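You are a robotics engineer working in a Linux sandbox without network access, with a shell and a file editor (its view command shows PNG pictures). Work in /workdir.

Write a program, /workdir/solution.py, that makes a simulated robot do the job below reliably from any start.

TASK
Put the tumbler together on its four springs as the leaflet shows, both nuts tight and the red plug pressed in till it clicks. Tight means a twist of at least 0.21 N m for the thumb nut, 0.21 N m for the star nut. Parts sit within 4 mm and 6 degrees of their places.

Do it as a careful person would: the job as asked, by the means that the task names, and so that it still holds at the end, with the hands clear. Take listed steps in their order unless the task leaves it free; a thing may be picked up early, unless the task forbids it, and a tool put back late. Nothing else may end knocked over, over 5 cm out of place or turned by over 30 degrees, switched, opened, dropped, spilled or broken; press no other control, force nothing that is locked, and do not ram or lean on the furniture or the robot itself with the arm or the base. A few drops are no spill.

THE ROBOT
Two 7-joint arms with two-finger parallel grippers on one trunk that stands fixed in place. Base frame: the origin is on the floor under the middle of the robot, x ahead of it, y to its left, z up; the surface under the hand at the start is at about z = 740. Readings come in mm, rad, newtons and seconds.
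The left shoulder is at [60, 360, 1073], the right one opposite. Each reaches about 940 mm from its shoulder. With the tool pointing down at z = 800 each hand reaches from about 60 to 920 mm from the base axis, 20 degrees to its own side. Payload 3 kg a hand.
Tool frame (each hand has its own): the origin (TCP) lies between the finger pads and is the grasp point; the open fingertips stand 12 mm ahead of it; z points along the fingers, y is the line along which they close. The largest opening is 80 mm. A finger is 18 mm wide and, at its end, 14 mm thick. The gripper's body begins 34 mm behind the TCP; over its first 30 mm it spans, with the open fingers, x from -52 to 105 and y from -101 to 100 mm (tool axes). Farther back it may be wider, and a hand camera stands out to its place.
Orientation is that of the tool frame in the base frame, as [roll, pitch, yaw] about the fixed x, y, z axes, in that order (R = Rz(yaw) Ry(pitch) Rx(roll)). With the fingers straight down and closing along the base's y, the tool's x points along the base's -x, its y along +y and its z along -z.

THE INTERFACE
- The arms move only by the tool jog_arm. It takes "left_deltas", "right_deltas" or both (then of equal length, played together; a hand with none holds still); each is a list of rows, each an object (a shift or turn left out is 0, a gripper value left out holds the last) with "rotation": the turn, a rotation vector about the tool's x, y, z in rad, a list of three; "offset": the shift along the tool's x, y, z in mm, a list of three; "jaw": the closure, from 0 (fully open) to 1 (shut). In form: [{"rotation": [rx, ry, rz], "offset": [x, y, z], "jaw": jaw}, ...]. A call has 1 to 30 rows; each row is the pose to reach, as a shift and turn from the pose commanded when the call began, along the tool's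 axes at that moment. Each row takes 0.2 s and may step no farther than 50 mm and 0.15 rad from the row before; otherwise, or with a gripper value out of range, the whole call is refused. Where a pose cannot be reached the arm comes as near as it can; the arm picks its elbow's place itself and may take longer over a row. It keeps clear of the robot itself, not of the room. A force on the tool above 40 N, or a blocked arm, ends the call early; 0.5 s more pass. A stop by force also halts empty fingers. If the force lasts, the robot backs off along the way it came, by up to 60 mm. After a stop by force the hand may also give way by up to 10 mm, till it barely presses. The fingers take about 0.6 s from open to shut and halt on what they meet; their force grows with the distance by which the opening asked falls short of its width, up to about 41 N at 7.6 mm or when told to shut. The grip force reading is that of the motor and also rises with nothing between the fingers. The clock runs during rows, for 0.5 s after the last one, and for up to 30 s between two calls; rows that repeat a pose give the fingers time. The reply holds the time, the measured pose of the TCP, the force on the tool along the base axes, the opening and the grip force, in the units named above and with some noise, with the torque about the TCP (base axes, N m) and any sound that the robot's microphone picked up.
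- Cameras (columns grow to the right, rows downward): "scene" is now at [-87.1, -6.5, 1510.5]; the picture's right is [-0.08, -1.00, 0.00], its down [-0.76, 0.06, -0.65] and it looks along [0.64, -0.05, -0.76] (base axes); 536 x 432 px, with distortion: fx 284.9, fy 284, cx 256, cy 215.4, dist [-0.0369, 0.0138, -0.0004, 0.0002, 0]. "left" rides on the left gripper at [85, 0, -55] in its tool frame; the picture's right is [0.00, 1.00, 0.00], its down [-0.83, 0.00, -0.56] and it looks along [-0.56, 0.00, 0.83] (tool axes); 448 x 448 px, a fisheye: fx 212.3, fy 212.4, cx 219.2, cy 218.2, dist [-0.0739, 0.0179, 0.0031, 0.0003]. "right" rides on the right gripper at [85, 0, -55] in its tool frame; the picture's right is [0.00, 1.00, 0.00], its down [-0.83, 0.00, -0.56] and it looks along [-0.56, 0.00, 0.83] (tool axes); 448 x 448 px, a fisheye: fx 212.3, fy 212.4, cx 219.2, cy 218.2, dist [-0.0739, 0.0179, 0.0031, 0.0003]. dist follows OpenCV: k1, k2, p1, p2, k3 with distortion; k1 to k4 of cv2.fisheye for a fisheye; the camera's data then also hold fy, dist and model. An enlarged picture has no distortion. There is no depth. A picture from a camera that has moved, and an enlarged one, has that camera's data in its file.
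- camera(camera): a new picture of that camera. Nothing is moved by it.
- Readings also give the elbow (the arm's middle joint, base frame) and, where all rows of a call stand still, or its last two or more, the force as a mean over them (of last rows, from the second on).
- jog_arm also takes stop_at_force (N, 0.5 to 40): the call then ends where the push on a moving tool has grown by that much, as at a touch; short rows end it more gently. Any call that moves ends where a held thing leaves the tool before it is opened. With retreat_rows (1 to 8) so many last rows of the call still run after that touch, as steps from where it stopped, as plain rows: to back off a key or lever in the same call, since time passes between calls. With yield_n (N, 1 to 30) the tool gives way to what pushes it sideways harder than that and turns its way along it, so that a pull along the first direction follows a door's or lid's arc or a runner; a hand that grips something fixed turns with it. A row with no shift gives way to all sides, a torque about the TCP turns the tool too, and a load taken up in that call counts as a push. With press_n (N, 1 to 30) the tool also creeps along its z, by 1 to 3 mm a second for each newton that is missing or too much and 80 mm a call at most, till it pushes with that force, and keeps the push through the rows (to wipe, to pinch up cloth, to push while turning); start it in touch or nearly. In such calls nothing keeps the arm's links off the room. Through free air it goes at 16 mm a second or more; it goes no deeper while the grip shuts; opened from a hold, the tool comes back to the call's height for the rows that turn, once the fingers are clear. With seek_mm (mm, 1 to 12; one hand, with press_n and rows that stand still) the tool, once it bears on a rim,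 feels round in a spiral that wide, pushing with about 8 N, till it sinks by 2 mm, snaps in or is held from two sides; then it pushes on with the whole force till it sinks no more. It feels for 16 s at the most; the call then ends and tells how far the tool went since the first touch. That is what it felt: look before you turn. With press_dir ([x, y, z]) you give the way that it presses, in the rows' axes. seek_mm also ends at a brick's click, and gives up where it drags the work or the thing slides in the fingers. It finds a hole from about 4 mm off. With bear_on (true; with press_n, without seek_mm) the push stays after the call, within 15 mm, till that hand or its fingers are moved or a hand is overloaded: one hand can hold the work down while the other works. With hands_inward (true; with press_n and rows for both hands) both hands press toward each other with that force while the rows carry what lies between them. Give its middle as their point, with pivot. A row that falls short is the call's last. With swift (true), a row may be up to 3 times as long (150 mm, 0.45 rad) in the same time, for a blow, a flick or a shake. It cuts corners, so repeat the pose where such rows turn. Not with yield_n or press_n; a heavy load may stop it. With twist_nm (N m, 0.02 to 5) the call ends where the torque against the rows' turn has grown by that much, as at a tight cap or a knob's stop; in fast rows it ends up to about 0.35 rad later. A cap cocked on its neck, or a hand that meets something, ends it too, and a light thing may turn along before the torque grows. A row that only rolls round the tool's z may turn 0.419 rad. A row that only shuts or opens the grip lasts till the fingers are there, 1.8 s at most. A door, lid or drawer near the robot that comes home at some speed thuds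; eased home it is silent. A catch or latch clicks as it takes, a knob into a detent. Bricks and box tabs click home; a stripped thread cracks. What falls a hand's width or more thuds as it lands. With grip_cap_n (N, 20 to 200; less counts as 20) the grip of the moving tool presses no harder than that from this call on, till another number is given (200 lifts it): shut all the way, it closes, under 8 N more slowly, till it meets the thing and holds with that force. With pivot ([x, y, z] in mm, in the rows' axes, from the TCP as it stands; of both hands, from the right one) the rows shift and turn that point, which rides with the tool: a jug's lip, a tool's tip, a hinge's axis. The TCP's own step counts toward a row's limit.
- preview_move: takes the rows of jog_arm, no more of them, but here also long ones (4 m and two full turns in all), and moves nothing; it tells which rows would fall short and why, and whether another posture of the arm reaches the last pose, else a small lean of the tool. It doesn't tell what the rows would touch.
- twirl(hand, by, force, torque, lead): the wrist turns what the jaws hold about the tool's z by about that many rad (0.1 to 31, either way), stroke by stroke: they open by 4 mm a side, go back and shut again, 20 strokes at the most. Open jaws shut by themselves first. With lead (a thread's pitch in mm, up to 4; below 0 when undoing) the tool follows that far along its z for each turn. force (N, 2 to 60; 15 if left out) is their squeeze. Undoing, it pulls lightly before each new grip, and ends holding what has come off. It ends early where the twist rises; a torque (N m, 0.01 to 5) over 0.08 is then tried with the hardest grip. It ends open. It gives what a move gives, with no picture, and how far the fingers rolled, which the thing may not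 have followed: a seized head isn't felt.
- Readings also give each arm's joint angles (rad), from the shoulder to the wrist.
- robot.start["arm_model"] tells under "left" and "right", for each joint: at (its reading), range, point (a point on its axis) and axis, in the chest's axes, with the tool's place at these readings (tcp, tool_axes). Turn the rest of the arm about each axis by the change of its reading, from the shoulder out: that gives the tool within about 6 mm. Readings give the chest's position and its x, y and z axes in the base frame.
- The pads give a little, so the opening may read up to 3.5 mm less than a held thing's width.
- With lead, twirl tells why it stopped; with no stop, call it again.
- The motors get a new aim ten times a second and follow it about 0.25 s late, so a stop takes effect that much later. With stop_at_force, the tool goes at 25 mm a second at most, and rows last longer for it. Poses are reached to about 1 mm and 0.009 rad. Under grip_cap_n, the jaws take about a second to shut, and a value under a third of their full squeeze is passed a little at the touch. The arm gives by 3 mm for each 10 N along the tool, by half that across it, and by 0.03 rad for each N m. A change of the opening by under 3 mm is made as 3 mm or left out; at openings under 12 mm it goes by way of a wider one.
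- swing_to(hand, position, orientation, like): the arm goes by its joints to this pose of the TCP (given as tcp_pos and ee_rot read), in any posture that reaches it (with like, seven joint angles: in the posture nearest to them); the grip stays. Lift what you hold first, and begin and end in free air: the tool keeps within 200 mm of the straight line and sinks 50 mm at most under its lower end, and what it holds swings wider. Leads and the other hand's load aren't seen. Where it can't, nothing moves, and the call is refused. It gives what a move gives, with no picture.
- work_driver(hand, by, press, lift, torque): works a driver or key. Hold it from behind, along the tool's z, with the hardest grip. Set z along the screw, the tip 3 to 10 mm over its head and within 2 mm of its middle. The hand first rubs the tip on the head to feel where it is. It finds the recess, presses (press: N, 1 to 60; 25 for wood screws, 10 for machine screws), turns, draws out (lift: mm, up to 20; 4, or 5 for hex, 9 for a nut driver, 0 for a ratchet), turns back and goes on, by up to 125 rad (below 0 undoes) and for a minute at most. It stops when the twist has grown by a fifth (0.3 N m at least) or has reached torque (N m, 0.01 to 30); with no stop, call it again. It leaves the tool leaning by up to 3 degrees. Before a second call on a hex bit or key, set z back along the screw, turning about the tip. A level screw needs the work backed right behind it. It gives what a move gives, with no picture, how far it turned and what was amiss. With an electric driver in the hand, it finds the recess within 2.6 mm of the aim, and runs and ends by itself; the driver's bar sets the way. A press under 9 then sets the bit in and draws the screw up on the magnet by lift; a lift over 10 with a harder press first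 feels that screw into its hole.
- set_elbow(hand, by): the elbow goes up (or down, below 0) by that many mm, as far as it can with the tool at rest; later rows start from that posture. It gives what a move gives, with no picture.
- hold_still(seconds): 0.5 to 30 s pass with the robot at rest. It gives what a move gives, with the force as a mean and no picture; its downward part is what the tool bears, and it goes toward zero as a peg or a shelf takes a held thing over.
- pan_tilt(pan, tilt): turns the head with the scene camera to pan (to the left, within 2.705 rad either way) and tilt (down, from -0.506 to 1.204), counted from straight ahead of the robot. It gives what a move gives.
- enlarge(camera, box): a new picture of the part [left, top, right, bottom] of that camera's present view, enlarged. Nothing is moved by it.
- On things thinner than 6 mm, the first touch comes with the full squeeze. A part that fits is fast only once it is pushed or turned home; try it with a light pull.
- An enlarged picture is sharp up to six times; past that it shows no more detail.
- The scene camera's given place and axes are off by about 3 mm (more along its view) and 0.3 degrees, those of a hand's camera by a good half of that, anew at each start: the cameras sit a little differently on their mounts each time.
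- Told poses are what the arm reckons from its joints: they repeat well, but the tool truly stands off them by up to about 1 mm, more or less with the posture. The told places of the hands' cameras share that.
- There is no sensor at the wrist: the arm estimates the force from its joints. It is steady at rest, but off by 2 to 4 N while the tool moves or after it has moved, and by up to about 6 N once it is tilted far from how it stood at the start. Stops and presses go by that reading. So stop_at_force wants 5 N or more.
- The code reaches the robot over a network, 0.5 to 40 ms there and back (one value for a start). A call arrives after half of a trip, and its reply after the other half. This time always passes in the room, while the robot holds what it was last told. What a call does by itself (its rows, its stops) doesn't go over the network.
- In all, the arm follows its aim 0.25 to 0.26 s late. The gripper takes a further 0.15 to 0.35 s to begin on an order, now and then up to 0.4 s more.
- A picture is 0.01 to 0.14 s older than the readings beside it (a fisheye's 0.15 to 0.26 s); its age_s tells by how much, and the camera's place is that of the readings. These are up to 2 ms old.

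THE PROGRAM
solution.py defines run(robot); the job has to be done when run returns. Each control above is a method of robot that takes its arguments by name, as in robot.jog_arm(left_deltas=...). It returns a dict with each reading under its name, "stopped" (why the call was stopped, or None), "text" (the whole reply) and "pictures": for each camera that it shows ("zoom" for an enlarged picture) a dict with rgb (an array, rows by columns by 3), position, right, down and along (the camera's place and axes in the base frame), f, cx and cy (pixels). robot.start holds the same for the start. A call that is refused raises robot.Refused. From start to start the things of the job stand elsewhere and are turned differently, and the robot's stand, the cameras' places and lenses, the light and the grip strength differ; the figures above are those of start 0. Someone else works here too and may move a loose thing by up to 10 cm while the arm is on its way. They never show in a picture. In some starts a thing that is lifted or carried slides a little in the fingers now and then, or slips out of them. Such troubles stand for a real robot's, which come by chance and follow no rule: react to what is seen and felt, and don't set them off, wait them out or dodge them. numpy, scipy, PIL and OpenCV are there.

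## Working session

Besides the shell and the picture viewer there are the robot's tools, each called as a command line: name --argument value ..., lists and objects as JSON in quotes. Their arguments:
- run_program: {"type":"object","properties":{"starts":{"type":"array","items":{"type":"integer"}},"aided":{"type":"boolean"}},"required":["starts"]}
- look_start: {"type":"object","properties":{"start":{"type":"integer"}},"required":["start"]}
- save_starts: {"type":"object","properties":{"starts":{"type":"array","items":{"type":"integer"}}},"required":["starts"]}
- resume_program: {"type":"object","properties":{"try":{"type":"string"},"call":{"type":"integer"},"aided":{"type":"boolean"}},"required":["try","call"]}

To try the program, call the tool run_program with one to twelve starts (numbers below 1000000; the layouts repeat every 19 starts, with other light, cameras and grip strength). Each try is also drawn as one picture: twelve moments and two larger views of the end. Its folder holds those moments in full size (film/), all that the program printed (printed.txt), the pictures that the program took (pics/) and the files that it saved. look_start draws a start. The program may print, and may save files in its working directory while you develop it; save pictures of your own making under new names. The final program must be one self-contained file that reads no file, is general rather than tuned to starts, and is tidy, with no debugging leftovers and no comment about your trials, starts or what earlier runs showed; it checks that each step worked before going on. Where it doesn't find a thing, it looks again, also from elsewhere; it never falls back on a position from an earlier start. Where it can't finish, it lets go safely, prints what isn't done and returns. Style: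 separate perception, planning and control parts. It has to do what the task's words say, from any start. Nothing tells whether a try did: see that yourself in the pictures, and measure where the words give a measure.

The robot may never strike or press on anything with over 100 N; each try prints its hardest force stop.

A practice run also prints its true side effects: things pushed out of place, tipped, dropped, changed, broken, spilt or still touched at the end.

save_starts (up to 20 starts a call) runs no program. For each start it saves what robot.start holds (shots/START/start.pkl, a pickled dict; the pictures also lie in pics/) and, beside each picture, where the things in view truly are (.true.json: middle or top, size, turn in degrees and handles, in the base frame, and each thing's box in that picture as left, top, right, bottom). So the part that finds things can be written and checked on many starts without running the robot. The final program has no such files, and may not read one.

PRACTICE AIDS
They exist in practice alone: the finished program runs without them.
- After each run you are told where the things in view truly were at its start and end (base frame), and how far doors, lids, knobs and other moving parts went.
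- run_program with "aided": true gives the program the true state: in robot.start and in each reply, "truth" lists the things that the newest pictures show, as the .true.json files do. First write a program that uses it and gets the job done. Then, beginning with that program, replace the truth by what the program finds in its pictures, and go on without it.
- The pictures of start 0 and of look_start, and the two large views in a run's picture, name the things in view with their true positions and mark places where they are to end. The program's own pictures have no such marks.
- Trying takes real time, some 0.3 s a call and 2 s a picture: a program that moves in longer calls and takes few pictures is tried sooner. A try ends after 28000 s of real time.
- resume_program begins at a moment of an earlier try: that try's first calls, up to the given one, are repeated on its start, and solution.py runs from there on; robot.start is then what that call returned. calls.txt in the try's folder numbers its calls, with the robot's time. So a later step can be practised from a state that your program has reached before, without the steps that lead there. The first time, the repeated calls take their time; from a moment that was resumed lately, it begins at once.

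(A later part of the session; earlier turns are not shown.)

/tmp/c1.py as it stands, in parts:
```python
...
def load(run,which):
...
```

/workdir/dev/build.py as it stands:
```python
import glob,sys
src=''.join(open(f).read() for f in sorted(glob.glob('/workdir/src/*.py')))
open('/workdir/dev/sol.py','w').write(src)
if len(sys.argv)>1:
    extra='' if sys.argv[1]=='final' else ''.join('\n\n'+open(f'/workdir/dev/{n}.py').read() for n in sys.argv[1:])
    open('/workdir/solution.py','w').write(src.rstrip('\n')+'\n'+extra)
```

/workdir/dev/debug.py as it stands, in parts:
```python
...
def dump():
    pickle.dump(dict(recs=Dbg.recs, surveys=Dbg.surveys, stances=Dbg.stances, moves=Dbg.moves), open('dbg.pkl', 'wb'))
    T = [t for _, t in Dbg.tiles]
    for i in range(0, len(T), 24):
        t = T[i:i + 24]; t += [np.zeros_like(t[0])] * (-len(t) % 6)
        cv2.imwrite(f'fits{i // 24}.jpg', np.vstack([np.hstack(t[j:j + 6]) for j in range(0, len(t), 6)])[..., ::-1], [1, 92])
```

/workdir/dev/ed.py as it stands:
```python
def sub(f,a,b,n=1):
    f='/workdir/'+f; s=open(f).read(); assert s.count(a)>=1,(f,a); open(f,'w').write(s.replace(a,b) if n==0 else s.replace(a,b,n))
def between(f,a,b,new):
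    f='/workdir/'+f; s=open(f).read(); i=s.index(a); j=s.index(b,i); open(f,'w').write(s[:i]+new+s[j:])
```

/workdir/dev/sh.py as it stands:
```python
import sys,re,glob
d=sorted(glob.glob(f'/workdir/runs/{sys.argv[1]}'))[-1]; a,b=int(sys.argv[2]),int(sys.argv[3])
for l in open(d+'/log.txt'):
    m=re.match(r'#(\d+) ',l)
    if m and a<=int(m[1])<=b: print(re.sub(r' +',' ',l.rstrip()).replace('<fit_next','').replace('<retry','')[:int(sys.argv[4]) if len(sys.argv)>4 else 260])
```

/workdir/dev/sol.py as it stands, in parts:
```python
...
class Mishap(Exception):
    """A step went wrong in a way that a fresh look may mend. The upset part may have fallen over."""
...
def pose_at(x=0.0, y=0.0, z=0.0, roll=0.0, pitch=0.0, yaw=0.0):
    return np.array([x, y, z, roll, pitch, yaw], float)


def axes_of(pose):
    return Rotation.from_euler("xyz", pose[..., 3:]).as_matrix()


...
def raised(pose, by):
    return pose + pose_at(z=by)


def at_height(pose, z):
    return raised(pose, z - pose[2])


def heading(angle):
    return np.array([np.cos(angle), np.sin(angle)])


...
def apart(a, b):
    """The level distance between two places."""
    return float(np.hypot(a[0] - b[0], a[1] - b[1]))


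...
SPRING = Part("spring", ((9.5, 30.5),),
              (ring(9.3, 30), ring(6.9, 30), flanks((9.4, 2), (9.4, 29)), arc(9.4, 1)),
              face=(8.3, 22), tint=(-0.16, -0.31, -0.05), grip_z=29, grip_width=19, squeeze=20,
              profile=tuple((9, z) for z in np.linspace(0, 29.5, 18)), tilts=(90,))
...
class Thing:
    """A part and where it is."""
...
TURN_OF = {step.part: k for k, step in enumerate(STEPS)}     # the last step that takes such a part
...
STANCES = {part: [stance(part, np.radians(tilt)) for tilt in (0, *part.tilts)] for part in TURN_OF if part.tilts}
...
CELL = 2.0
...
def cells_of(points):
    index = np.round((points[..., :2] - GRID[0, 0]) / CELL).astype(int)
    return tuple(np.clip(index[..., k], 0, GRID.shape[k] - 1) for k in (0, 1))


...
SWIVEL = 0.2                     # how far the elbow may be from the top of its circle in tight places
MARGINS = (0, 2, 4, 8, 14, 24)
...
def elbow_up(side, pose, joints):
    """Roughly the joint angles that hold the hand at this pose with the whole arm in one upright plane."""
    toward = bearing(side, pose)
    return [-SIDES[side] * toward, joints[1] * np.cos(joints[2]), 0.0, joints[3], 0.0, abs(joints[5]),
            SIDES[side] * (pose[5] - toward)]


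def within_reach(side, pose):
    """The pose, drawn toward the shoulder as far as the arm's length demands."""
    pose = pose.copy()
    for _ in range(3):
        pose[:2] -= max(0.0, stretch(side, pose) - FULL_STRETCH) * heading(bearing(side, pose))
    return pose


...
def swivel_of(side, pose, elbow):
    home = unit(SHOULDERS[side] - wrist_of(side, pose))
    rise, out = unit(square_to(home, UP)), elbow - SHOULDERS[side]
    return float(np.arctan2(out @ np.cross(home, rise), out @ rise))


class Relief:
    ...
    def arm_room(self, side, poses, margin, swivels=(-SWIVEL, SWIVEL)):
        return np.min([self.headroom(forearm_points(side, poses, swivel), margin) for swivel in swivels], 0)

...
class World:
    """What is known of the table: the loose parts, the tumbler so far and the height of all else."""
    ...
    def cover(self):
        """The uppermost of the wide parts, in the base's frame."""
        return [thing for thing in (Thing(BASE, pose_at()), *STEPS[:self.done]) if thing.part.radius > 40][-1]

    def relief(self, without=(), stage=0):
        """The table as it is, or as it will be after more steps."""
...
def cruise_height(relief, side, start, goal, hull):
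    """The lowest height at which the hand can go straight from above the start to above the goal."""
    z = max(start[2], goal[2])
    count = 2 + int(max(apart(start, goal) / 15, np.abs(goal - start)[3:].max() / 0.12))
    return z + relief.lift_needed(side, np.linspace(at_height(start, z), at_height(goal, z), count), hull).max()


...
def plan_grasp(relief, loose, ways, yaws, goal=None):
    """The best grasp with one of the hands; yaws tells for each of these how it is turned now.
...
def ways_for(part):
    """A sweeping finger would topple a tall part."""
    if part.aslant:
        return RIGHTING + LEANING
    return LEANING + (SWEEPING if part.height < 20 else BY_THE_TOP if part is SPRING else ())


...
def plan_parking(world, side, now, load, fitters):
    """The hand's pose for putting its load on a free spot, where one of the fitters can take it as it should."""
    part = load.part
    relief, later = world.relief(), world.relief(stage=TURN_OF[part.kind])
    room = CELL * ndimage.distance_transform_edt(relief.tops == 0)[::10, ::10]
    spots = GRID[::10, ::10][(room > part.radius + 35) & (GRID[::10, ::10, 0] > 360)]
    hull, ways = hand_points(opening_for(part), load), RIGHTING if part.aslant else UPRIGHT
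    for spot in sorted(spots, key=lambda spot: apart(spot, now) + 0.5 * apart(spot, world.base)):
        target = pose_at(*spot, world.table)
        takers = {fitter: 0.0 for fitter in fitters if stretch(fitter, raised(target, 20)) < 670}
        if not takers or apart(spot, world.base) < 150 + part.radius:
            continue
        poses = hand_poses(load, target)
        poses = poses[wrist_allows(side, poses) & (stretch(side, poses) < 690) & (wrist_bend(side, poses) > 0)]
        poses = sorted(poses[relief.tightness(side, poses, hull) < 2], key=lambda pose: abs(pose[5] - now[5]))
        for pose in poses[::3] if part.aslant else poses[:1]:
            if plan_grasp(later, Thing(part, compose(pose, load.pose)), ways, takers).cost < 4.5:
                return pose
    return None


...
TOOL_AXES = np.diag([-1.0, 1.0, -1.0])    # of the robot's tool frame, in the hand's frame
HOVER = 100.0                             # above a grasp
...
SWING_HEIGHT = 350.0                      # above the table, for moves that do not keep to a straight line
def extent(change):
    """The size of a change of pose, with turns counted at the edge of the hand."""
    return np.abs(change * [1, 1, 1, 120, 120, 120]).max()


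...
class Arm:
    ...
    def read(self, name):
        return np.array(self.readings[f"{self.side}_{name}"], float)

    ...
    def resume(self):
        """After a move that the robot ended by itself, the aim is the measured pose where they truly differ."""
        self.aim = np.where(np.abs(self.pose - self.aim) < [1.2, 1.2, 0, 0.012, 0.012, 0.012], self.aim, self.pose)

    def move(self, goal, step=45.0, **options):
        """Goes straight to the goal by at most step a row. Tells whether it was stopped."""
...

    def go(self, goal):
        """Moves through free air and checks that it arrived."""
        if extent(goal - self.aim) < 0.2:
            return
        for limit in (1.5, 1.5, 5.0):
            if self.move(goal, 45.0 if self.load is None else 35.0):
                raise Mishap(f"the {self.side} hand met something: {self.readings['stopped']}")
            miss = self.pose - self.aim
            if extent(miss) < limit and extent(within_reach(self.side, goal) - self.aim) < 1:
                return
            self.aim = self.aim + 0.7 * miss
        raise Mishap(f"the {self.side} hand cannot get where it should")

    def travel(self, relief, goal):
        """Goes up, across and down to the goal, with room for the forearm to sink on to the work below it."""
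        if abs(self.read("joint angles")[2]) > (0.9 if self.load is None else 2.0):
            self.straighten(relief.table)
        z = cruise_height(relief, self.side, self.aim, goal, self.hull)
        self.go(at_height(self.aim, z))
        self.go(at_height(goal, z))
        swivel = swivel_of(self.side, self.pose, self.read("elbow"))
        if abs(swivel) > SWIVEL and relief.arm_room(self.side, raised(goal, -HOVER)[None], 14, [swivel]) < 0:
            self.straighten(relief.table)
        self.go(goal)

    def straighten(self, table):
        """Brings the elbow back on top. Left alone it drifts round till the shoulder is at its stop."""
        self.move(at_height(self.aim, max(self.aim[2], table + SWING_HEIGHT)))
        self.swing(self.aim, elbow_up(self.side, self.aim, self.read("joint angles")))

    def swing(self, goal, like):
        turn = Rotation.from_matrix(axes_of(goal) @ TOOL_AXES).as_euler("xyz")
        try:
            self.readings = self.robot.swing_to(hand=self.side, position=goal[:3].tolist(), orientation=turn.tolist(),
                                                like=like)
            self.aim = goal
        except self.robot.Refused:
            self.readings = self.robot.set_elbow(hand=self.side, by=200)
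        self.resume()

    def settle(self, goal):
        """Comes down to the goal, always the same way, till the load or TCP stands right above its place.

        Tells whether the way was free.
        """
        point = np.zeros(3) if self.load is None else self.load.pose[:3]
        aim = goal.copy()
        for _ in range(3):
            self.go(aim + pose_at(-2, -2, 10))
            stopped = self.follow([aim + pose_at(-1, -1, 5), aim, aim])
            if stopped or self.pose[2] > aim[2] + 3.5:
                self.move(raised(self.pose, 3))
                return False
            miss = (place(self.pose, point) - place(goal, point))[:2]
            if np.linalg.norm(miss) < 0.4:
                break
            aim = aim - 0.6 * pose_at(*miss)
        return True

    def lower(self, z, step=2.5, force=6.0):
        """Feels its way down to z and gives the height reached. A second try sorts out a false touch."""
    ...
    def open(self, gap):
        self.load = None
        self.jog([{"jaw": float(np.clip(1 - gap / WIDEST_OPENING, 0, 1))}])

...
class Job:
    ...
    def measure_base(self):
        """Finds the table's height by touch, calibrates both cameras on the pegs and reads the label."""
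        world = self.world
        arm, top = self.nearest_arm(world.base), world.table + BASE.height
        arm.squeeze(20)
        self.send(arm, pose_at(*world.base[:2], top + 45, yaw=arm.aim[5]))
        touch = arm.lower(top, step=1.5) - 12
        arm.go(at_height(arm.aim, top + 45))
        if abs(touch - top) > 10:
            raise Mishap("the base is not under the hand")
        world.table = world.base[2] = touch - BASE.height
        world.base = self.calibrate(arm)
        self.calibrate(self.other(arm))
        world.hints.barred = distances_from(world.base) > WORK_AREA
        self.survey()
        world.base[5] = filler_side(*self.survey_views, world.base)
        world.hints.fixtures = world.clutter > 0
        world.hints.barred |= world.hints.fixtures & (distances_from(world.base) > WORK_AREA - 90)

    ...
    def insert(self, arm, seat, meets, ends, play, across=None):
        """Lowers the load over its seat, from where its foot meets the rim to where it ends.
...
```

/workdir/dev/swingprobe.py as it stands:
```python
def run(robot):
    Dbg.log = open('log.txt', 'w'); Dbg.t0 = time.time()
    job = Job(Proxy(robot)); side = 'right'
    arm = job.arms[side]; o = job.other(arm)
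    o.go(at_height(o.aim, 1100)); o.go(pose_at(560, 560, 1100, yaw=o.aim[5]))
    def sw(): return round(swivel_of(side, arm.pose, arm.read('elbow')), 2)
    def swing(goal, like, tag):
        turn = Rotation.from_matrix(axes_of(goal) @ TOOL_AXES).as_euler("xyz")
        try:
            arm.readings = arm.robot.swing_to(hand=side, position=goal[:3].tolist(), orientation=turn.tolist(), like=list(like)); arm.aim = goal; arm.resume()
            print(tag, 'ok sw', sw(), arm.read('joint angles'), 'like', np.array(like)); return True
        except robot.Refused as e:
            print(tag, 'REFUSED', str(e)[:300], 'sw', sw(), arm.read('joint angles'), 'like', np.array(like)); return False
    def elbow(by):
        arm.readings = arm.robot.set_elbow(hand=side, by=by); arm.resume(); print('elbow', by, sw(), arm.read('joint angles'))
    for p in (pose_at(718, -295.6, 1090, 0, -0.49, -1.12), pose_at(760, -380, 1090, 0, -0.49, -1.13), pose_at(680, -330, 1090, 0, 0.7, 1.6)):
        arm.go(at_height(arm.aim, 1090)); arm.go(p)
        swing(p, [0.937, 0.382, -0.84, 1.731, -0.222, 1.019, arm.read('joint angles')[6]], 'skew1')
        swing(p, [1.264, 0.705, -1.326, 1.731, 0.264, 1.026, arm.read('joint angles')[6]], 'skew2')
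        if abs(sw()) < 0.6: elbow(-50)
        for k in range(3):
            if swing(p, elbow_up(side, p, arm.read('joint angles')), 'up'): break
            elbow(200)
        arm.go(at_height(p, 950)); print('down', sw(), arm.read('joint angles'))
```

run_program --starts '[9]' --aided true

```text
start 9: the program ran to its end; ended at 41 s after 21 calls; force stops 0; side effects: none; picture: runs/044_start9/film.png
truly, at the start (base frame, mm): tumbler base middle [590.0, -75.0, 776.0], turned -90.0 degrees; coil spring middle [720.0, -76.0, 755.0], turned -61.0 degrees; coil spring middle [705.0, -20.0, 755.0], turned 106.0 degrees; coil spring middle [489.0, -130.0, 755.0], turned 156.0 degrees; coil spring middle [708.0, -271.0, 755.0], turned -16.0 degrees; shaker plate middle [707.0, 104.0, 796.0], turned -85.0 degrees; tumbler bowl middle [479.0, 131.0, 770.0], turned 154.0 degrees; clamp washer middle [745.0, -215.0, 744.0], turned -96.0 degrees; tumbler lid middle [375.0, -257.0, 751.0], turned -106.0 degrees; rubber washer middle [556.0, -243.0, 744.0], turned -83.0 degrees; thumb nut middle [615.0, -256.0, 747.0], turned 10.0 degrees; star nut middle [801.0, -423.0, 749.0], turned -6.0 degrees; filler plug middle [759.0, -359.0, 749.0], turned 178.0 degrees; copper fan pendant middle [505.0, 275.0, 770.0], turned -90.0 degrees; black fan pendant middle [541.0, 275.0, 770.0], turned -90.0 degrees; gold fan pendant middle [577.0, 275.0, 770.0], turned -90.0 degrees
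truly, at the end (base frame, mm): tumbler base middle [590.0, -75.0, 776.0], turned -90.0 degrees; coil spring middle [720.0, -76.0, 755.0], turned -61.0 degrees; coil spring middle [705.0, -20.0, 755.0], turned 106.0 degrees; coil spring middle [489.0, -130.0, 755.0], turned 156.0 degrees; coil spring middle [708.0, -271.0, 755.0], turned -16.0 degrees; shaker plate middle [707.0, 104.0, 796.0], turned -85.0 degrees; tumbler bowl middle [479.0, 131.0, 770.0], turned 154.0 degrees; clamp washer middle [745.0, -215.0, 744.0], turned -96.0 degrees; tumbler lid middle [375.0, -257.0, 751.0], turned -106.0 degrees; rubber washer middle [556.0, -243.0, 744.0], turned -83.0 degrees; thumb nut middle [615.0, -256.0, 747.0], turned 10.0 degrees; star nut middle [801.0, -423.0, 749.0], turned -6.0 degrees; filler plug middle [759.0, -359.0, 749.0], turned 178.0 degrees; cloth middle [596.0, -517.0, 756.0], its own corners [[550.0, -610.0, 752.0], [600.0, -599.0, 755.0], [592.0, -410.0, 741.0], [530.0, -503.0, 741.0]], 28% lying open; leaflet middle [894.0, -75.0, 873.0], turned -90.0 degrees; rack foot middle [605.0, 480.0, 859.0], turned -90.0 degrees
skew1 ok sw 0.24 [ 0.89  0.36 -0.78  1.74 -0.26  1.01  1.41] like [ 0.94  0.38 -0.84  1.73 -0.22  1.02  1.59]
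skew2 ok sw 0.64 [ 1.23  0.62 -1.26  1.74  0.16  1.    1.14] like [ 1.26  0.7  -1.33  1.73  0.26  1.03  1.41]
up ok sw 0.09 [ 0.57  0.29 -0.41  1.73 -0.42  1.04  1.5 ] like [0.1  0.19 0.   1.74 0.   1.   1.22]
down 0.14 [ 0.55  0.46 -0.4   1.86 -0.44  0.77  1.62]
skew1 ok sw 0.37 [ 0.76  0.5  -0.84  1.62 -0.1   0.97  1.2 ] like [ 0.94  0.38 -0.84  1.73 -0.22  1.02  1.34]
skew2 ok sw 0.77 [ 1.01  0.75 -1.24  1.62  0.33  0.99  0.95] like [ 1.26  0.7  -1.33  1.73  0.26  1.03  1.2 ]
up ok sw 0.08 [ 0.31  0.38 -0.28  1.61 -0.41  1.02  1.38] like [-0.03  0.24  0.    1.62  0.    0.99  1.1 ]
down 0.11 [ 0.3   0.53 -0.3   1.74 -0.45  0.75  1.5 ]
skew1 ok sw 0.26 [ 0.94  0.39 -0.82  1.72 -0.43  1.27 -1.29] like [ 0.94  0.38 -0.84  1.73 -0.22  1.02 -1.13]
skew2 ok sw 0.69 [ 1.27  0.68 -1.3   1.74 -0.05  1.2  -1.54] like [ 1.26  0.7  -1.33  1.73  0.26  1.03 -1.29]
up ok sw 0.09 [ 0.61  0.31 -0.42  1.71 -0.58  1.33 -1.2 ] like [ 0.05  0.18  0.    1.74  0.    1.2  -1.55]
down 0.13 [ 0.56  0.47 -0.39  1.83 -0.59  1.08 -1.06]
```

```bash
cd /workdir; sed -n 660,668p runs/041_start123/calls.txt; grep -c set_elbow runs/0[34]*/calls.txt | grep -v ":0"; for d in runs/03[4-8]_* runs/04[01]_*; do [ -f $d/log.txt ] && grep -H "swing<" $d/log.txt | grep -v "gap \(79\|80\)" | cut -c1-230; done | head -40
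```

```text
660 1215.3 s jog_arm
661 1216.2 s jog_arm
662 1218.3 s jog_arm
663 1220.3 s jog_arm
664 1222.0 s jog_arm
665 1223.4 s set_elbow
666 1226.3 s jog_arm
667 1227.3 s jog_arm
668 1228.0 s jog_arm
runs/036_start65/calls.txt:1
runs/041_start123/calls.txt:1
runs/042_start2/calls.txt:44
runs/042_start3/calls.txt:44
runs/042_start60/calls.txt:44
runs/042_start62/calls.txt:44
runs/036_start60/log.txt:#311   . swing<straighten<send l t=534 [659.7, -6.3, 1091.1] [-3.14  0.   -2.09] q [ 0.66  0.49 -0.15  1.56] F [1.2, 0.2, -0.4] Tz -0.01 gap 31.4 
runs/036_start61/log.txt:#398   . swing<straighten<send r t=618 [716.2, -170.4, 1090.2] [ 3.14  0.   -0.7 ] q [ 0.29  0.42 -0.01 -2.17] F [0.6, 0.2, 0.8] Tz 0.15 gap 45.3 
runs/036_start64/log.txt:#630   . swing<straighten<send r t=1104 [670.7, -20.3, 1090.7] [-3.14  0.   -0.87] q [ 0.5   0.48  0.01 -1.76] F [-0.3, 0.0, -0.2] Tz -0.03 gap 33.6 
runs/036_start66/log.txt:#527   . swing<straighten<send r t=966 [717.9, -295.9, 1090.2] [-3.14  0.49  2.03] q [ 0.56  0.29 -0.4   1.5 ] F [0.1, 0.5, -1.8] Tz 0.05 gap 30.8 
runs/036_start67/log.txt:#502   . swing<straighten<send r t=832 [765.0, -198.8, 1090.5] [ 3.14  0.   -1.4 ] q [ 0.21  0.58  0.02 -1.51] F [0.2, -0.5, -0.3] Tz -0.12 gap 41.1 
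runs/036_start68/log.txt:#286   . swing<straighten<send l t=482 [822.7, 284.8, 1090.3] [ 3.14  0.   -1.57] q [ 0.18  0.88 -0.21  1.62] F [0.2, -1.1, -0.3] Tz -0.1 gap 26.4 
runs/036_start68/log.txt:#618   . swing<straighten<send r t=1131 [790.5, -129.1, 1090.9] [3.14 0.   1.74] q [ 0.31  0.86 -0.01  1.7 ] F [-0.1, -1.0, 0.8] Tz 0.03 gap 33.9 
runs/036_start70/log.txt:#626   . swing<straighten<send r t=1125 [713.8, -182.6, 1090.5] [-3.14  0.    1.74] q [ 0.29  0.4  -0.03  1.66] F [0.0, -0.4, -2.5] Tz -0.19 gap 42.9 
runs/036_start71/log.txt:#647   . swing<straighten<park l t=1026 [525.3, 110.7, 1089.6] [-1.17  0.01  3.12] q [-1.04  0.56  1.18 -1.04] F [2.0, 2.2, 0.2] Tz 0.2 gap 44.2 
runs/036_start71/log.txt:#657   . swing<straighten<send r t=1049 [419.8, -79.7, 1089.6] [-3.14  0.   -1.92] q [ 0.57 -0.29  0.09 -0.58] F [-0.4, 0.3, 0.7] Tz -0.05 gap 41.1 
runs/037_start40/log.txt:#587   . swing<straighten<send r t=1088 [777.2, -106.8, 1100.6] [-3.14  0.   -1.05] q [ 0.33  0.83  0.02 -1.75] F [0.3, 0.5, 0.3] Tz 0.02 gap 39.4 
runs/037_start48/log.txt:#530   . swing<straighten<send r t=874 [779.3, -264.5, 1090.8] [3.14 0.   1.57] q [ 0.14  0.59 -0.02  1.7 ] F [1.3, 1.2, -0.8] Tz -0.08 gap 42.2 
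runs/037_start48/log.txt:#547   . swing<straighten<send r t=900 [772.2, -181.2, 1090.9] [-3.14 -0.14  3.12] q [0.23 0.85 0.02 0.26] F [-0.4, -1.1, -0.4] Tz -0.03 gap 28.5 
runs/037_start61/log.txt:#336   . swing<straighten<send r t=528 [716.3, -170.9, 1090.9] [-3.14  0.   -0.7 ] q [ 0.3   0.42 -0.02 -2.17] F [-0.7, 0.0, 2.2] Tz 0.19 gap 43.7 
runs/037_start62/log.txt:#247   . swing<straighten<send l t=401 [739.8, -100.1, 1089.6] [ 3.14 -0.56  0.27] q [ 0.9   0.78 -0.38 -2.12] F [-0.1, 1.0, -0.5] Tz 0.12 gap 18.9 
runs/037_start62/log.txt:#407   . swing<straighten<send l t=646 [559.7, 560.3, 1099.9] [-3.14  0.    1.94] q [-0.36 -0.05 -0.02 -1.58] F [-0.2, 3.6, 1.0] Tz 0.08 gap 24.1 
runs/037_start65/log.txt:#527   . swing<straighten<send l t=972 [559.4, 560.3, 1100.9] [-3.14  0.    1.94] q [-0.2  -0.05 -0.17 -1.58] F [-1.0, 0.8, 3.9] Tz 0.1 gap 23.5 
runs/037_start65/log.txt:#563   . swing<straighten<send l t=1025 [739.1, 20.7, 1090.4] [-3.14 -0.    1.22] q [ 0.45  0.8   0.02 -1.45] F [-0.4, 0.2, -0.3] Tz 0.04 gap 33.9 
runs/037_start65/log.txt:#570   . swing<straighten<send l t=1038 [770.5, 100.4, 1090.5] [ 3.14  0.   -3.14] q [0.35 0.77 0.   0.35] F [-0.5, 0.2, -0.4] Tz 0.02 gap 44.8 
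runs/037_start72/log.txt:#258   . swing<straighten<park r t=416 [552.2, -160.2, 1090.2] [3.14 0.   2.94] q [ 0.41 -0.06 -0.02  0.59] F [-0.3, 1.7, 1.4] Tz 0.03 gap 30.2 
runs/037_start72/log.txt:#723   . swing<straighten<send r t=1393 [715.7, 11.0, 1089.9] [ 3.14 -0.   -1.4 ] q [ 0.51  0.76  0.   -1.23] F [0.3, -0.6, -0.9] Tz 0.07 gap 45.4 
runs/037_start72/log.txt:#731   . swing<straighten<send r t=1407 [728.1, -73.5, 1089.6] [ 3.14 -0.14  2.79] q [0.36 0.72 0.03 0.73] F [1.0, 0.7, -0.7] Tz 0.07 gap 38.3 
runs/037_start73/log.txt:#276   . swing<straighten<send r t=454 [599.6, 60.5, 1090.4] [ 3.14 -0.42 -0.52] q [ 0.97  0.35 -0.25 -1.73] F [-2.8, 0.7, -1.1] Tz 0.03 gap 21.5 
runs/037_start74/log.txt:#340   . swing<straighten<send r t=572 [639.8, -180.4, 1088.9] [-3.14  0.38  2.54] q [ 0.56  0.06 -0.19  1.19] F [-0.6, -2.0, -0.1] Tz -0.03 gap 20.0 
runs/037_start75/log.txt:#479   . swing<straighten<send r t=900 [525.2, -10.5, 1090.6] [3.14 0.   0.7 ] q [ 0.59  0.09  0.06 -3.19] F [0.5, 1.2, -1.1] Tz 0.11 gap 35.8 
runs/037_start75/log.txt:#590   . swing<straighten<send l t=1201 [559.8, 559.9, 1100.6] [3.14 0.   1.94] q [-0.3  -0.05 -0.07 -1.58] F [0.4, -1.2, 1.1] Tz -0.02 gap 24.1 
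runs/037_start78/log.txt:#470   . swing<straighten<send r t=735 [575.7, 1.1, 1091.0] [3.14 0.48 2.88] q [ 1.09  0.11 -0.41  1.23] F [-0.6, -0.2, -1.0] Tz -0.07 gap 39.4 
runs/037_start78/log.txt:#576   . swing<straighten<send r t=1049 [779.3, -108.5, 1100.3] [-3.14  0.   -1.05] q [ 0.33  0.84  0.   -1.75] F [-1.2, 0.5, -0.8] Tz -0.11 gap 39.4 
runs/038_start100/log.txt:#251   . swing<straighten<send l t=416 [739.9, -100.1, 1089.8] [-3.14 -0.56  0.26] q [ 0.88  0.79 -0.35 -2.13] F [-0.3, 1.6, 0.2] Tz -0.19 gap 19.1 
runs/038_start101/log.txt:#219   . swing<straighten<send r t=372 [546.3, 82.6, 1090.6] [-3.14  0.    0.91] q [ 0.7   0.33  0.05 -3.3 ] F [-0.6, 0.9, -1.1] Tz -0.02 gap 31.1 
runs/038_start101/log.txt:#252   . swing<straighten<park r t=423 [548.0, 22.6, 1090.7] [-3.14  0.    2.56] q [ 0.7   0.21 -0.04  1.24] F [0.0, -0.6, -2.9] Tz 0.02 gap 30.2 
runs/038_start102/log.txt:#390   . swing<straighten<send l t=629 [703.8, -49.5, 1100.4] [-3.14 -0.    1.74] q [ 0.56  0.86  0.01 -0.83] F [0.6, -1.8, 0.5] Tz 0.27 gap 24.1 
runs/038_start102/log.txt:#420   . swing<straighten<send l t=674 [719.7, 40.1, 1089.8] [ 3.14  0.   -2.88] q [ 0.46  0.63 -0.01  0.71] F [-0.5, -0.5, -0.6] Tz 0.36 gap 44.5 
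runs/038_start102/log.txt:#470   . swing<straighten<send r t=891 [560.3, -560.1, 1100.0] [3.14 0.   2.06] q [-0.22 -0.05 -0.16  0.7 ] F [-0.3, 2.0, 1.8] Tz 0.02 gap 42.8 
runs/038_start102/log.txt:#524   . swing<straighten<send r t=964 [720.2, -29.6, 1090.5] [ 3.14  0.   -2.44] q [ 0.46  0.66  0.01 -0.23] F [0.9, 0.7, -0.7] Tz 0.06 gap 37.1 
runs/038_start91/log.txt:#365   . swing<straighten<send r t=609 [580.1, -130.0, 1090.7] [3.14 0.   1.98] q [ 0.55  0.05 -0.13  1.58] F [-1.8, -1.4, -0.9] Tz -0.07 gap 42.2 
runs/038_start91/log.txt:#610   . swing<straighten<send r t=1224 [714.1, 12.2, 1090.7] [ 3.14  0.   -1.4 ] q [ 0.52  0.74 -0.   -1.23] F [-0.6, -1.6, -1.6] Tz -0.03 gap 44.8 
runs/038_start91/log.txt:#618   . swing<straighten<send r t=1239 [727.5, -73.3, 1090.8] [ 3.14 -0.14  2.8 ] q [0.36 0.72 0.04 0.73] F [-3.0, -4.2, 0.0] Tz -0.14 gap 37.8 
runs/038_start91/log.txt:#639   . swing<straighten<send r t=1272 [684.3, 84.2, 1090.6] [ 3.14  0.   -1.4 ] q [ 0.61  0.87  0.01 -1.12] F [-1.0, -2.2, -0.4] Tz 0.12 gap 35.2 
runs/038_start92/log.txt:#257   . swing<straighten<send l t=434 [560.5, 559.5, 1100.6] [ 3.14  0.   -2.15] q [-0.29 -0.05 -0.09  0.61] F [1.2, -0.8, 0.7] Tz 0.02 gap 31.5 
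```

```bash
cd /workdir; python - <<'EOF'
s=open('dev/swingprobe.py').read()
i=s.index('    for p in (')
s=s[:i]+'''    for by in (-12, -25, -45, -70):
        p = pose_at(718, -295.6, 1090, 0, -0.49, -1.12)
        arm.go(at_height(arm.aim, 1090)); arm.go(p)
        swing(p, [0.937, 0.382, -0.84, 1.731, -0.222, 1.019, arm.read('joint angles')[6]], 'skew1')
        swing(p, [1.264, 0.705, -1.326, 1.731, 0.264, 1.026, arm.read('joint angles')[6]], 'skew2')
        elbow(by)
        for k in range(3):
            if swing(p, elbow_up(side, p, arm.read('joint angles')), 'up'): break
            elbow(200)
        arm.go(at_height(p, 950)); print('down', sw(), arm.read('joint angles'))
'''
open('dev/swingprobe.py','w').write(s)
EOF
python dev/build.py debug swingprobe
```

```text
(no output)
```

run_program --starts '[123]' --aided true

```text
start 123: the program ran to its end; ended at 47 s after 27 calls; force stops 0; side effects: none; picture: runs/045_start123/film.png
truly, at the start (base frame, mm): tumbler base middle [590.0, -75.0, 776.0], turned -90.0 degrees; coil spring middle [720.0, -76.0, 755.0], turned -61.0 degrees; coil spring middle [705.0, -20.0, 755.0], turned 106.0 degrees; coil spring middle [489.0, -130.0, 755.0], turned 156.0 degrees; coil spring middle [708.0, -271.0, 755.0], turned -16.0 degrees; shaker plate middle [707.0, 104.0, 796.0], turned -85.0 degrees; tumbler bowl middle [479.0, 131.0, 770.0], turned 154.0 degrees; clamp washer middle [745.0, -215.0, 744.0], turned -96.0 degrees; tumbler lid middle [375.0, -257.0, 751.0], turned -106.0 degrees; rubber washer middle [556.0, -243.0, 744.0], turned -83.0 degrees; thumb nut middle [615.0, -256.0, 747.0], turned 10.0 degrees; star nut middle [801.0, -423.0, 749.0], turned -6.0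 degrees; filler plug middle [759.0, -359.0, 749.0], turned 178.0 degrees; cloth middle [596.0, -517.0, 756.0], its own corners [[550.0, -610.0, 752.0], [600.0, -599.0, 755.0], [592.0, -410.0, 741.0], [530.0, -503.0, 741.0]], 28% lying open; black fan pendant middle [541.0, 275.0, 770.0], turned -90.0 degrees; copper fan pendant middle [505.0, 275.0, 770.0], turned -90.0 degrees
truly, at the end (base frame, mm): tumbler base middle [590.0, -75.0, 776.0], turned -90.0 degrees; coil spring middle [720.0, -76.0, 755.0], turned -61.0 degrees; coil spring middle [705.0, -20.0, 755.0], turned 106.0 degrees; coil spring middle [489.0, -130.0, 755.0], turned 156.0 degrees; coil spring middle [708.0, -271.0, 755.0], turned -16.0 degrees; shaker plate middle [707.0, 104.0, 796.0], turned -85.0 degrees; tumbler bowl middle [479.0, 131.0, 770.0], turned 154.0 degrees; clamp washer middle [745.0, -215.0, 744.0], turned -96.0 degrees; tumbler lid middle [375.0, -257.0, 751.0], turned -106.0 degrees; rubber washer middle [556.0, -243.0, 744.0], turned -83.0 degrees; thumb nut middle [615.0, -256.0, 747.0], turned 10.0 degrees; star nut middle [801.0, -423.0, 749.0], turned -6.0 degrees; filler plug middle [759.0, -359.0, 749.0], turned 178.0 degrees; leaflet middle [894.0, -75.0, 873.0], turned -90.0 degrees; cloth middle [596.0, -517.0, 756.0], its own corners [[550.0, -610.0, 752.0], [600.0, -599.0, 755.0], [592.0, -410.0, 741.0], [530.0, -503.0, 741.0]], 28% lying open; rack foot middle [605.0, 480.0, 859.0], turned -90.0 degrees
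skew1 ok sw 0.24 [ 0.89  0.36 -0.78  1.74 -0.26  1.01  1.4 ] like [ 0.94  0.38 -0.84  1.73 -0.22  1.02  1.6 ]
skew2 ok sw 0.64 [ 1.24  0.63 -1.26  1.75  0.16  0.99  1.15] like [ 1.26  0.7  -1.33  1.73  0.26  1.03  1.4 ]
elbow -12 0.75 [ 1.27  0.71 -1.34  1.74  0.28  1.01  1.07]
up ok sw 0.09 [ 0.56  0.29 -0.4   1.73 -0.42  1.04  1.5 ] like [0.1  0.16 0.   1.74 0.   1.01 1.22]
down 0.13 [ 0.54  0.46 -0.4   1.86 -0.44  0.77  1.62]
skew1 ok sw 0.25 [ 0.9   0.36 -0.8   1.74 -0.25  1.01  1.4 ] like [ 0.94  0.38 -0.84  1.73 -0.22  1.02  1.5 ]
skew2 ok sw 0.64 [ 1.24  0.63 -1.26  1.75  0.16  0.99  1.14] like [ 1.26  0.7  -1.33  1.73  0.26  1.03  1.4 ]
elbow -25 0.81 [ 1.29  0.75 -1.37  1.74  0.34  1.02  1.04]
up ok sw 0.09 [ 0.57  0.29 -0.41  1.73 -0.42  1.05  1.5 ] like [0.1  0.15 0.   1.74 0.   1.02 1.22]
down 0.14 [ 0.55  0.46 -0.4   1.86 -0.44  0.77  1.62]
skew1 ok sw 0.25 [ 0.9   0.36 -0.79  1.74 -0.25  1.01  1.4 ] like [ 0.94  0.38 -0.84  1.73 -0.22  1.02  1.5 ]
skew2 ok sw 0.64 [ 1.23  0.63 -1.26  1.74  0.17  1.    1.14] like [ 1.26  0.7  -1.33  1.73  0.26  1.03  1.4 ]
elbow -45 0.98 [ 1.31  0.89 -1.47  1.72  0.5   1.07  0.94]
up ok sw 0.09 [ 0.57  0.29 -0.41  1.73 -0.41  1.05  1.49] like [0.1  0.09 0.   1.72 0.   1.07 1.22]
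down 0.14 [ 0.55  0.46 -0.4   1.86 -0.43  0.77  1.61]
skew1 ok sw 0.25 [ 0.9   0.36 -0.8   1.74 -0.25  1.01  1.4 ] like [ 0.94  0.38 -0.84  1.73 -0.22  1.02  1.5 ]
skew2 ok sw 0.64 [ 1.24  0.63 -1.26  1.74  0.17  1.    1.14] like [ 1.26  0.7  -1.33  1.73  0.26  1.03  1.4 ]
elbow -70 1.09 [ 1.32  0.98 -1.53  1.71  0.62  1.12  0.87]
up ok sw 0.09 [ 0.56  0.29 -0.4   1.72 -0.41  1.05  1.5 ] like [0.1  0.04 0.   1.71 0.   1.12 1.22]
down 0.13 [ 0.55  0.46 -0.4   1.86 -0.44  0.77  1.62]
```

```bash
cd /workdir; python dev/sh.py 036_start66 524 529 200; n=$(grep set_elbow runs/036_start65/calls.txt | cut -d' ' -f1); python dev/sh.py 036_start65 $((n-3)) $((n+2)) 220; grep -n "put_aside" runs/041_start104/log.txt | cut -c1-260 | head -20
```

```text
#524 . send<put_aside<shift r t=960 [797.7, -417.8, 1043.7] [3.14 0.49 1.92] q [ 0.84 0.99 -1.25 0.92] F [1.6, 0.4, -1.8] Tz -0.16 gap 30.8
#525 . send<put_aside<shift r t=962 [717.8, -296.6, 1043.3] [3.14 0.49 2.02] q [ 1.3 0.92 -1.41 0.94] F [1.3, 0.1, -0.2] Tz -0.16 gap 30.8
#526 . straighten<send<put_aside r t=963 [717.7, -296.0, 1091.5] [3.14 0.49 2.02] q [ 1.31 0.87 -1.46 0.94] F [0.4, 1.5, -1.1] Tz -0.17 gap 30.8
#527 . swing<straighten<send r t=966 [717.9, -295.9, 1090.2] [-3.14 0.49 2.03] q [ 0.56 0.29 -0.4 1.5 ] F [0.1, 0.5, -1.8] Tz 0.05 gap 30.8
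#528 . send<put_aside<shift r t=969 [718.1, -295.3, 786.0] [-3.14 0.49 2.03] q [ 0.52 0.78 -0.39 1.75] F [0.8, 2.0, 1.2] Tz -0.15 gap 30.8
#529 . lower<put_aside<shift r t=972 [718.2, -295.2, 760.7] [3.14 0.49 2.03] q [ 0.51 0.84 -0.39 1.76] F [1.8, 0.3, 2.3] Tz 0.0 gap 30.8
#79 . straighten<send<calibrate r t=142 [589.8, 24.7, 1089.5] [ 3.14 -0. 0.68] q [-0.32 0.7 1.28 -2.81] F [0.1, 0.6, -1.0] Tz -0.13 gap 80.1
#80 . swing<straighten<send r t=144 [590.2, 25.2, 1090.2] [3.14 0. 0.68] q [ 0.28 0.34 0.41 -3.11] F [-0.3, 0.2, -0.6] Tz -0.01 gap 80.1 right hand out of reach, approached as far as the arm can: row 1
#80 SHORT right hand out of reach, approached as far as the arm can: row 1
#81 . send<calibrate<measure_base r t=146 [590.7, 24.6, 854.5] [3.14 0. 0.68] q [ 0.34 0.63 0.32 -3.03] F [-0.2, 0.0, -0.1] Tz -0.31 gap 80.1
591:#511 >> put_aside right real 1699
592:#512   . send<put_aside<shift r t=984 [798.8, -418.0, 955.8] [3.14 0.49 1.92] q [ 0.52  0.75 -0.67  1.28] F [-1.4, 0.1, -0.5] sw 0.44 Tz 0.06 gap 31.0 
593:#513   . send<put_aside<shift r t=986 [717.9, -295.9, 956.2] [-3.14  0.48  2.03] q [ 0.84  0.53 -0.73  1.45] F [-1.4, 0.0, 0.2] sw 0.34 Tz 0.05 gap 31.0 
594:#514   . send<put_aside<shift r t=988 [721.8, -298.7, 794.2] [3.12 0.49 2.01] q [ 0.72  0.85 -0.61  1.52] F [-1.0, 0.3, -0.8] sw 0.44 Tz -0.04 gap 31.0 the right forearm leant on something, up to 45 N | hardest press of base, trunk or arm so far: 45 N | st
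595:#514 MISHAP put_aside the right hand met something: stopped in row 7 (right hand): the arm was blocked (forearm on something outside); the commanded pose is now the measured one
598:#514 >> put_aside right real 1712
599:#515   . send<put_aside<empty_hands r t=989 [721.6, -298.9, 794.7] [3.13 0.49 2.01] q [ 0.72  0.85 -0.61  1.51] F [-0.7, 0.5, -0.7] sw 0.44 Tz -0.03 gap 31.0 the right forearm leant on something, up to 10 N | hardest press of base, trunk or arm so far: 45 
600:#516   . send<put_aside<empty_hands r t=990 [721.5, -298.9, 796.9] [3.13 0.49 2.01] q [ 0.72  0.84 -0.61  1.51] F [-1.1, 0.7, -1.2] sw 0.44 Tz -0.06 gap 31.0 hardest press of base, trunk or arm so far: 45 N
601:#517   . send<put_aside<empty_hands r t=991 [717.9, -296.2, 796.7] [3.14 0.49 2.03] q [ 0.73  0.84 -0.61  1.51] F [-1.3, 0.6, -0.7] sw 0.44 Tz 0.04 gap 31.0 hardest press of base, trunk or arm so far: 45 N
602:#518   . send<put_aside<empty_hands r t=991 [719.5, -297.1, 790.3] [3.13 0.49 2.02] q [ 0.73  0.85 -0.6   1.52] F [-1.4, 1.4, -0.4] sw 0.44 Tz 0.04 gap 31.0 the right forearm leant on something, up to 27 N | hardest press of base, trunk or arm so far: 45 N
603:#519   . send<put_aside<empty_hands r t=992 [719.1, -297.0, 789.4] [3.14 0.49 2.02] q [ 0.72  0.86 -0.6   1.51] F [-0.6, 1.8, -0.3] sw 0.44 Tz 0.0 gap 31.0 the right forearm leant on something, up to 40 N | hardest press of base, trunk or arm so far: 45 N
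604:#520   . send<put_aside<empty_hands r t=993 [721.1, -297.4, 790.2] [3.13 0.49 2.02] q [ 0.72  0.86 -0.6   1.51] F [-0.4, 1.6, -0.2] sw 0.44 Tz 0.01 gap 31.0 the right forearm leant on something, up to 46 N | hardest press of base, trunk or arm so far: 45 N
605:#520 MISHAP put_aside the right hand met something: stopped in row 1 (right hand): the arm was blocked (forearm on something outside); the commanded pose is now the measured one
606:#520 >> put_aside right real 1731
607:#521   . send<put_aside<empty_hands r t=994 [720.4, -295.8, 793.1] [3.13 0.49 2.02] q [ 0.73  0.85 -0.61  1.51] F [-0.5, 1.7, 0.8] sw 0.44 Tz 0.02 gap 31.0 the right forearm leant on something, up to 9 N | hardest press of base, trunk or arm so far: 45 N
608:#522   . send<put_aside<empty_hands r t=995 [721.2, -297.5, 793.9] [3.13 0.49 2.02] q [ 0.73  0.85 -0.61  1.51] F [-1.3, 1.7, 1.0] sw 0.44 Tz -0.01 gap 31.0 hardest press of base, trunk or arm so far: 45 N
609:#523   . send<put_aside<empty_hands r t=995 [718.3, -296.2, 794.0] [3.13 0.49 2.02] q [ 0.73  0.84 -0.61  1.52] F [-2.2, 1.1, 0.4] sw 0.44 Tz 0.11 gap 31.0 hardest press of base, trunk or arm so far: 45 N
610:#524   . send<put_aside<empty_hands r t=996 [719.0, -297.1, 789.1] [3.13 0.49 2.01] q [ 0.73  0.86 -0.6   1.52] F [-2.6, 1.6, 0.8] sw 0.44 Tz 0.14 gap 31.0 the right forearm leant on something, up to 23 N | hardest press of base, trunk or arm so far: 45 N
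611:#525   . send<put_aside<empty_hands r t=997 [719.4, -297.3, 788.8] [3.14 0.49 2.02] q [ 0.72  0.86 -0.6   1.51] F [-2.4, 1.6, 0.1] sw 0.44 Tz 0.18 gap 31.0 the right forearm leant on something, up to 38 N | hardest press of base, trunk or arm so far: 45 N
612:#526   . send<put_aside<empty_hands r t=997 [719.0, -297.5, 788.2] [3.13 0.48 2.02] q [ 0.72  0.86 -0.6   1.52] F [-1.9, 0.6, 0.7] sw 0.44 Tz 0.15 gap 31.0 the right forearm leant on something, up to 43 N | hardest press of base, trunk or arm so far: 45 N
```

```bash
cd /workdir; cat > /tmp/a104.py <<'EOF'
import sys,pickle,numpy as np
sys.path.insert(0,'/workdir/dev')
from sol import *
np.set_printoptions(precision=1,suppress=True,linewidth=200)
D=pickle.load(open('/workdir/runs/041_start104/dbg.pkl','rb'))
S=[s for s in D['surveys'] if s['n']<=512][-1]
w=World(S['table']); w.clutter=S['clutter']; w.base=S['base']; w.done=10; R=w.relief()
goal=pose_at(718,-295.6,786,0,-0.49,-1.12)
for dz in (0,-25,-50,-100):
    for m in (0,8,14,24):
        print(dz,m,np.array([R.arm_room('right',raised(goal,dz)[None],m,[s])[0] for s in (-0.9,-0.5,-0.2,0,0.1,0.2,0.34,0.44,0.6,0.9)]))
EOF
python /tmp/a104.py
```

```text
0 0 [220.3 283.  354.7 888.1 884.2 880.  873.9 869.7 -28.6 -37.4]
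0 8 [202.4 261.8 322.9 880.1 876.2 872.  865.9 -31.7 -42.7 -48.6]
0 14 [196.4 242.6 302.2 874.1 870.2 866.  859.9 -37.7 -48.7 -56.7]
0 24 [177.2 233.4 285.5 872.1 868.2 864.  -35.1 -46.5 -50.7 -70.7]
-25 0 [200.5 263.2 335.2 863.9 860.1 855.9 849.5 845.  -53.8 -62.5]
-25 8 [182.2 241.7 312.2 855.9 852.1 847.9 841.5 -56.1 -68.2 -73.4]
-25 14 [176.2 222.2 282.3 849.9 846.1 841.9 835.5 -62.1 -74.2 -79.4]
-25 24 [155.6 213.  257.8 847.9 844.1 839.9 -59.1 -65.7 -76.2 -95.1]
-50 0 [180.4 243.1 315.1 839.7 836.  831.8 825.3 820.4 -78.7 -87.5]
-50 8 [161.7 221.2 283.1 831.7 828.  823.8 817.3 812.4 -88.1 -98. ]
-50 14 [ 145.   208.1  261.8  825.7  822.   817.8  811.3  -86.3  -99.4 -104. ]
-50 24 [ 133.9  185.2  237.1  333.8  820.   815.8  809.3  -88.3 -101.4 -119.4]
-100 0 [ 134.6  201.3  280.4  791.4  787.9  783.9  777.3  771.9 -128.1 -137.2]
-100 8 [ 120.   178.9  240.9  783.4  779.9  775.9  769.3  763.9 -136.1 -146.8]
-100 14 [ 102.5  166.   227.7  777.4  773.9  769.9  763.3  757.9 -149.4 -152.8]
-100 24 [  90.   142.7  194.3  301.6  771.9  767.9  761.3 -136.2 -151.4 -156.7]
```

```bash
cd /workdir; python - <<'EOF'
import sys; sys.path.insert(0,'dev')
from ed import *
between('src/d_control.py','    def go(self, goal):','    def settle(self, goal):','''    def go(self, goal):
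        """Moves through free air and checks that it arrived. Where it meets something, it goes back."""
        start = self.aim
        if extent(goal - start) < 0.2:
            return
        for limit in (1.5, 1.5, 5.0):
            if self.move(goal, 45.0 if self.load is None else 35.0):
                reason = self.readings["stopped"]
                self.move(start, 20.0)
                raise Mishap(f"the {self.side} hand met something: {reason}")
            miss = self.pose - self.aim
            if extent(miss) < limit and extent(within_reach(self.side, goal) - self.aim) < 1:
                return
            self.aim = self.aim + 0.7 * miss
        raise Mishap(f"the {self.side} hand cannot get where it should")

    def travel(self, relief, goal):
        """Goes up, across and down to the goal, with room for the forearm to sink on to the work below it.

        An elbow that is off the top of its circle swings farther out as the hand sinks.
        """
        if abs(self.read("joint angles")[2]) > (0.9 if self.load is None else 2.0):
            self.straighten(relief.table)
        z = cruise_height(relief, self.side, self.aim, goal, self.hull)
        self.go(at_height(self.aim, z))
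        self.go(at_height(goal, z))
        swivel = swivel_of(self.side, self.pose, self.read("elbow"))
        room = relief.arm_room(self.side, raised(goal, -HOVER)[None], MARGINS[-1], [swivel, 1.7 * swivel])
        if room < 0 and 1.7 * abs(swivel) > SWIVEL:
            self.straighten(relief.table)
        self.go(goal)

    def straighten(self, table):
        """Brings the elbow back on top. Left alone it drifts round till the shoulder is at its stop."""
        self.move(at_height(self.aim, max(self.aim[2], table + SWING_HEIGHT)))
        goal = self.aim
        turn = Rotation.from_matrix(axes_of(goal) @ TOOL_AXES).as_euler("xyz")
        for _ in range(3):
            try:
                self.readings = self.robot.swing_to(hand=self.side, position=goal[:3].tolist(),
                                                    orientation=turn.tolist(),
                                                    like=elbow_up(self.side, goal, self.read("joint angles")))
                break
            except self.robot.Refused:
                self.readings = self.robot.set_elbow(hand=self.side, by=200)
        self.resume()

''')
sub('src/c_planning.py','''    for spot in sorted(spots, key=lambda spot: apart(spot, now) + 0.5 * apart(spot, world.base)):
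''','''    spots = sorted(spots, key=lambda spot: apart(spot, now) + 0.5 * apart(spot, world.base))
    for swivels, spot in itertools.product((np.linspace(-0.9, 0.9, 4), [0.0]), spots):
''')
sub('src/c_planning.py','''        poses = sorted(poses[relief.tightness''','''        poses = poses[relief.arm_room(side, poses, 14, swivels) >= 0]
        poses = sorted(poses[relief.tightness''')
sub('src/c_planning.py','''    """The hand's pose for putting its load on a free spot, where one of the fitters can take it as it should."""''','''    """The hand's pose for putting its load on a free spot, where one of the fitters can take it as it should.

    Spots come first at which the forearm is clear wherever the elbow is.
    """''')
sub('src/e_job.py','arm.lower(top, step=1.5)','arm.lower(top, step=1.0)')
EOF
python dev/build.py; grep -n "\.swing(" src/*.py dev/debug.py
cat > /tmp/worlds.py <<'EOF'
import sys,glob,pickle,numpy as np
sys.path.insert(0,'/workdir/dev')
import sol
from sol import *
np.set_printoptions(precision=2,suppress=True,linewidth=200)
PARTS={p.name:p for p in TURN_OF}
def build():
    out={}
    for d in sorted(glob.glob('/workdir/runs/036_*')+glob.glob('/workdir/runs/038_*')+glob.glob('/workdir/runs/041_*')):
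        try: D=pickle.load(open(d+'/dbg.pkl','rb'))
        except Exception: continue
        if len(D['surveys'])<2: continue
        S=D['surveys'][1]; out[int(d.split('start')[1])%19]={k:S[k] for k in ('table','base','clutter','loose')}
    pickle.dump(out,open('/tmp/worlds.pkl','wb'))
def world(k):
    S=pickle.load(open('/tmp/worlds.pkl','rb'))[k]
    w=World(S['table']); w.clutter=S['clutter']; w.base=S['base']; w.loose=[Thing(PARTS[n],p) for n,p in S['loose']]
    return w
if __name__=='__main__': build(); print(sorted(pickle.load(open('/tmp/worlds.pkl','rb'))))
EOF
python /tmp/worlds.py; nproc
```

```text
[0, 1, 2, 3, 4, 5, 6, 7, 8, 9, 10, 11, 12, 13, 14, 15, 16, 17, 18]
2
```

```bash
cd /workdir; cat > /tmp/cover.py <<'EOF'
import sys,time; sys.path.insert(0,'/tmp')
from worlds import *
from multiprocessing import Pool
def one(k):
    rng=np.random.default_rng(k); out=[]
    w=world(k)
    for t in list(w.loose):
        if t.part not in STANCES: continue
        turn=TURN_OF[t.part] if t.part is not SPRING else 3
        w.done=turn
        R=w.relief(without=[x for x in w.loose if x.part.radius<40 or x is t])
        free=CELL*ndimage.distance_transform_edt(R.tops==0)
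        for rep in range(int(sys.argv[1])):
            moved=rep%2==0
            for _ in range(50):
                if moved: xy=t.pose[:2]+rng.uniform(30,100)*heading(rng.uniform(0,7))
                else: xy=t.pose[:2]+(w.base[:2]-t.pose[:2])*max(0,rng.uniform(-0.8,0.7))+rng.normal(0,40,2)
                if free[cells_of(xy)]>t.part.radius+(4 if moved else -2): break
            m=t.part if moved else STANCES[t.part][1+rng.integers(len(t.part.tilts))]
            th=Thing(m,pose_at(*xy,w.table,yaw=rng.uniform(-3.14,3.14)))
            g=plan_grasp(R,th,ways_for(m),{'left':0,'right':0})
            out.append((k,m.name,round(np.degrees(m.tilt)),th.pose,g.cost,free[cells_of(xy)]))
    return out
if __name__=='__main__':
    t0=time.time()
    with Pool(2) as p: res=sum(p.map(one,range(19)),[])
    pickle.dump(res,open('/tmp/cover.pkl','wb'))
    import collections
    c=collections.defaultdict(list)
    for k,n,tilt,pose,cost,f in res: c[n,tilt].append(np.isinf(cost))
    for key in sorted(c): print(key,len(c[key]),round(np.mean(c[key]),3))
    print(time.time()-t0)
EOF
OMP_NUM_THREADS=1 OPENBLAS_NUM_THREADS=1 timeout 570 python /tmp/cover.py 6
```

```text
('clamp washer', 0) 57 0.018
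('clamp washer', 90) 27 0.0
('clamp washer', 180) 30 0.1
('plug', 0) 57 0.0
('plug', 49) 20 0.15
('plug', 90) 20 0.1
('plug', 180) 17 0.059
('rubber washer', 0) 57 0.053
('rubber washer', 90) 57 0.158
('spring', 0) 228 0.009
('spring', 90) 228 0.048
('star nut', 0) 57 0.07
('star nut', 48) 16 0.25
('star nut', 90) 24 0.042
('star nut', 180) 17 0.118
('thumb nut', 0) 57 0.105
('thumb nut', 90) 23 0.174
('thumb nut', 180) 34 0.147
262.96719312667847
```

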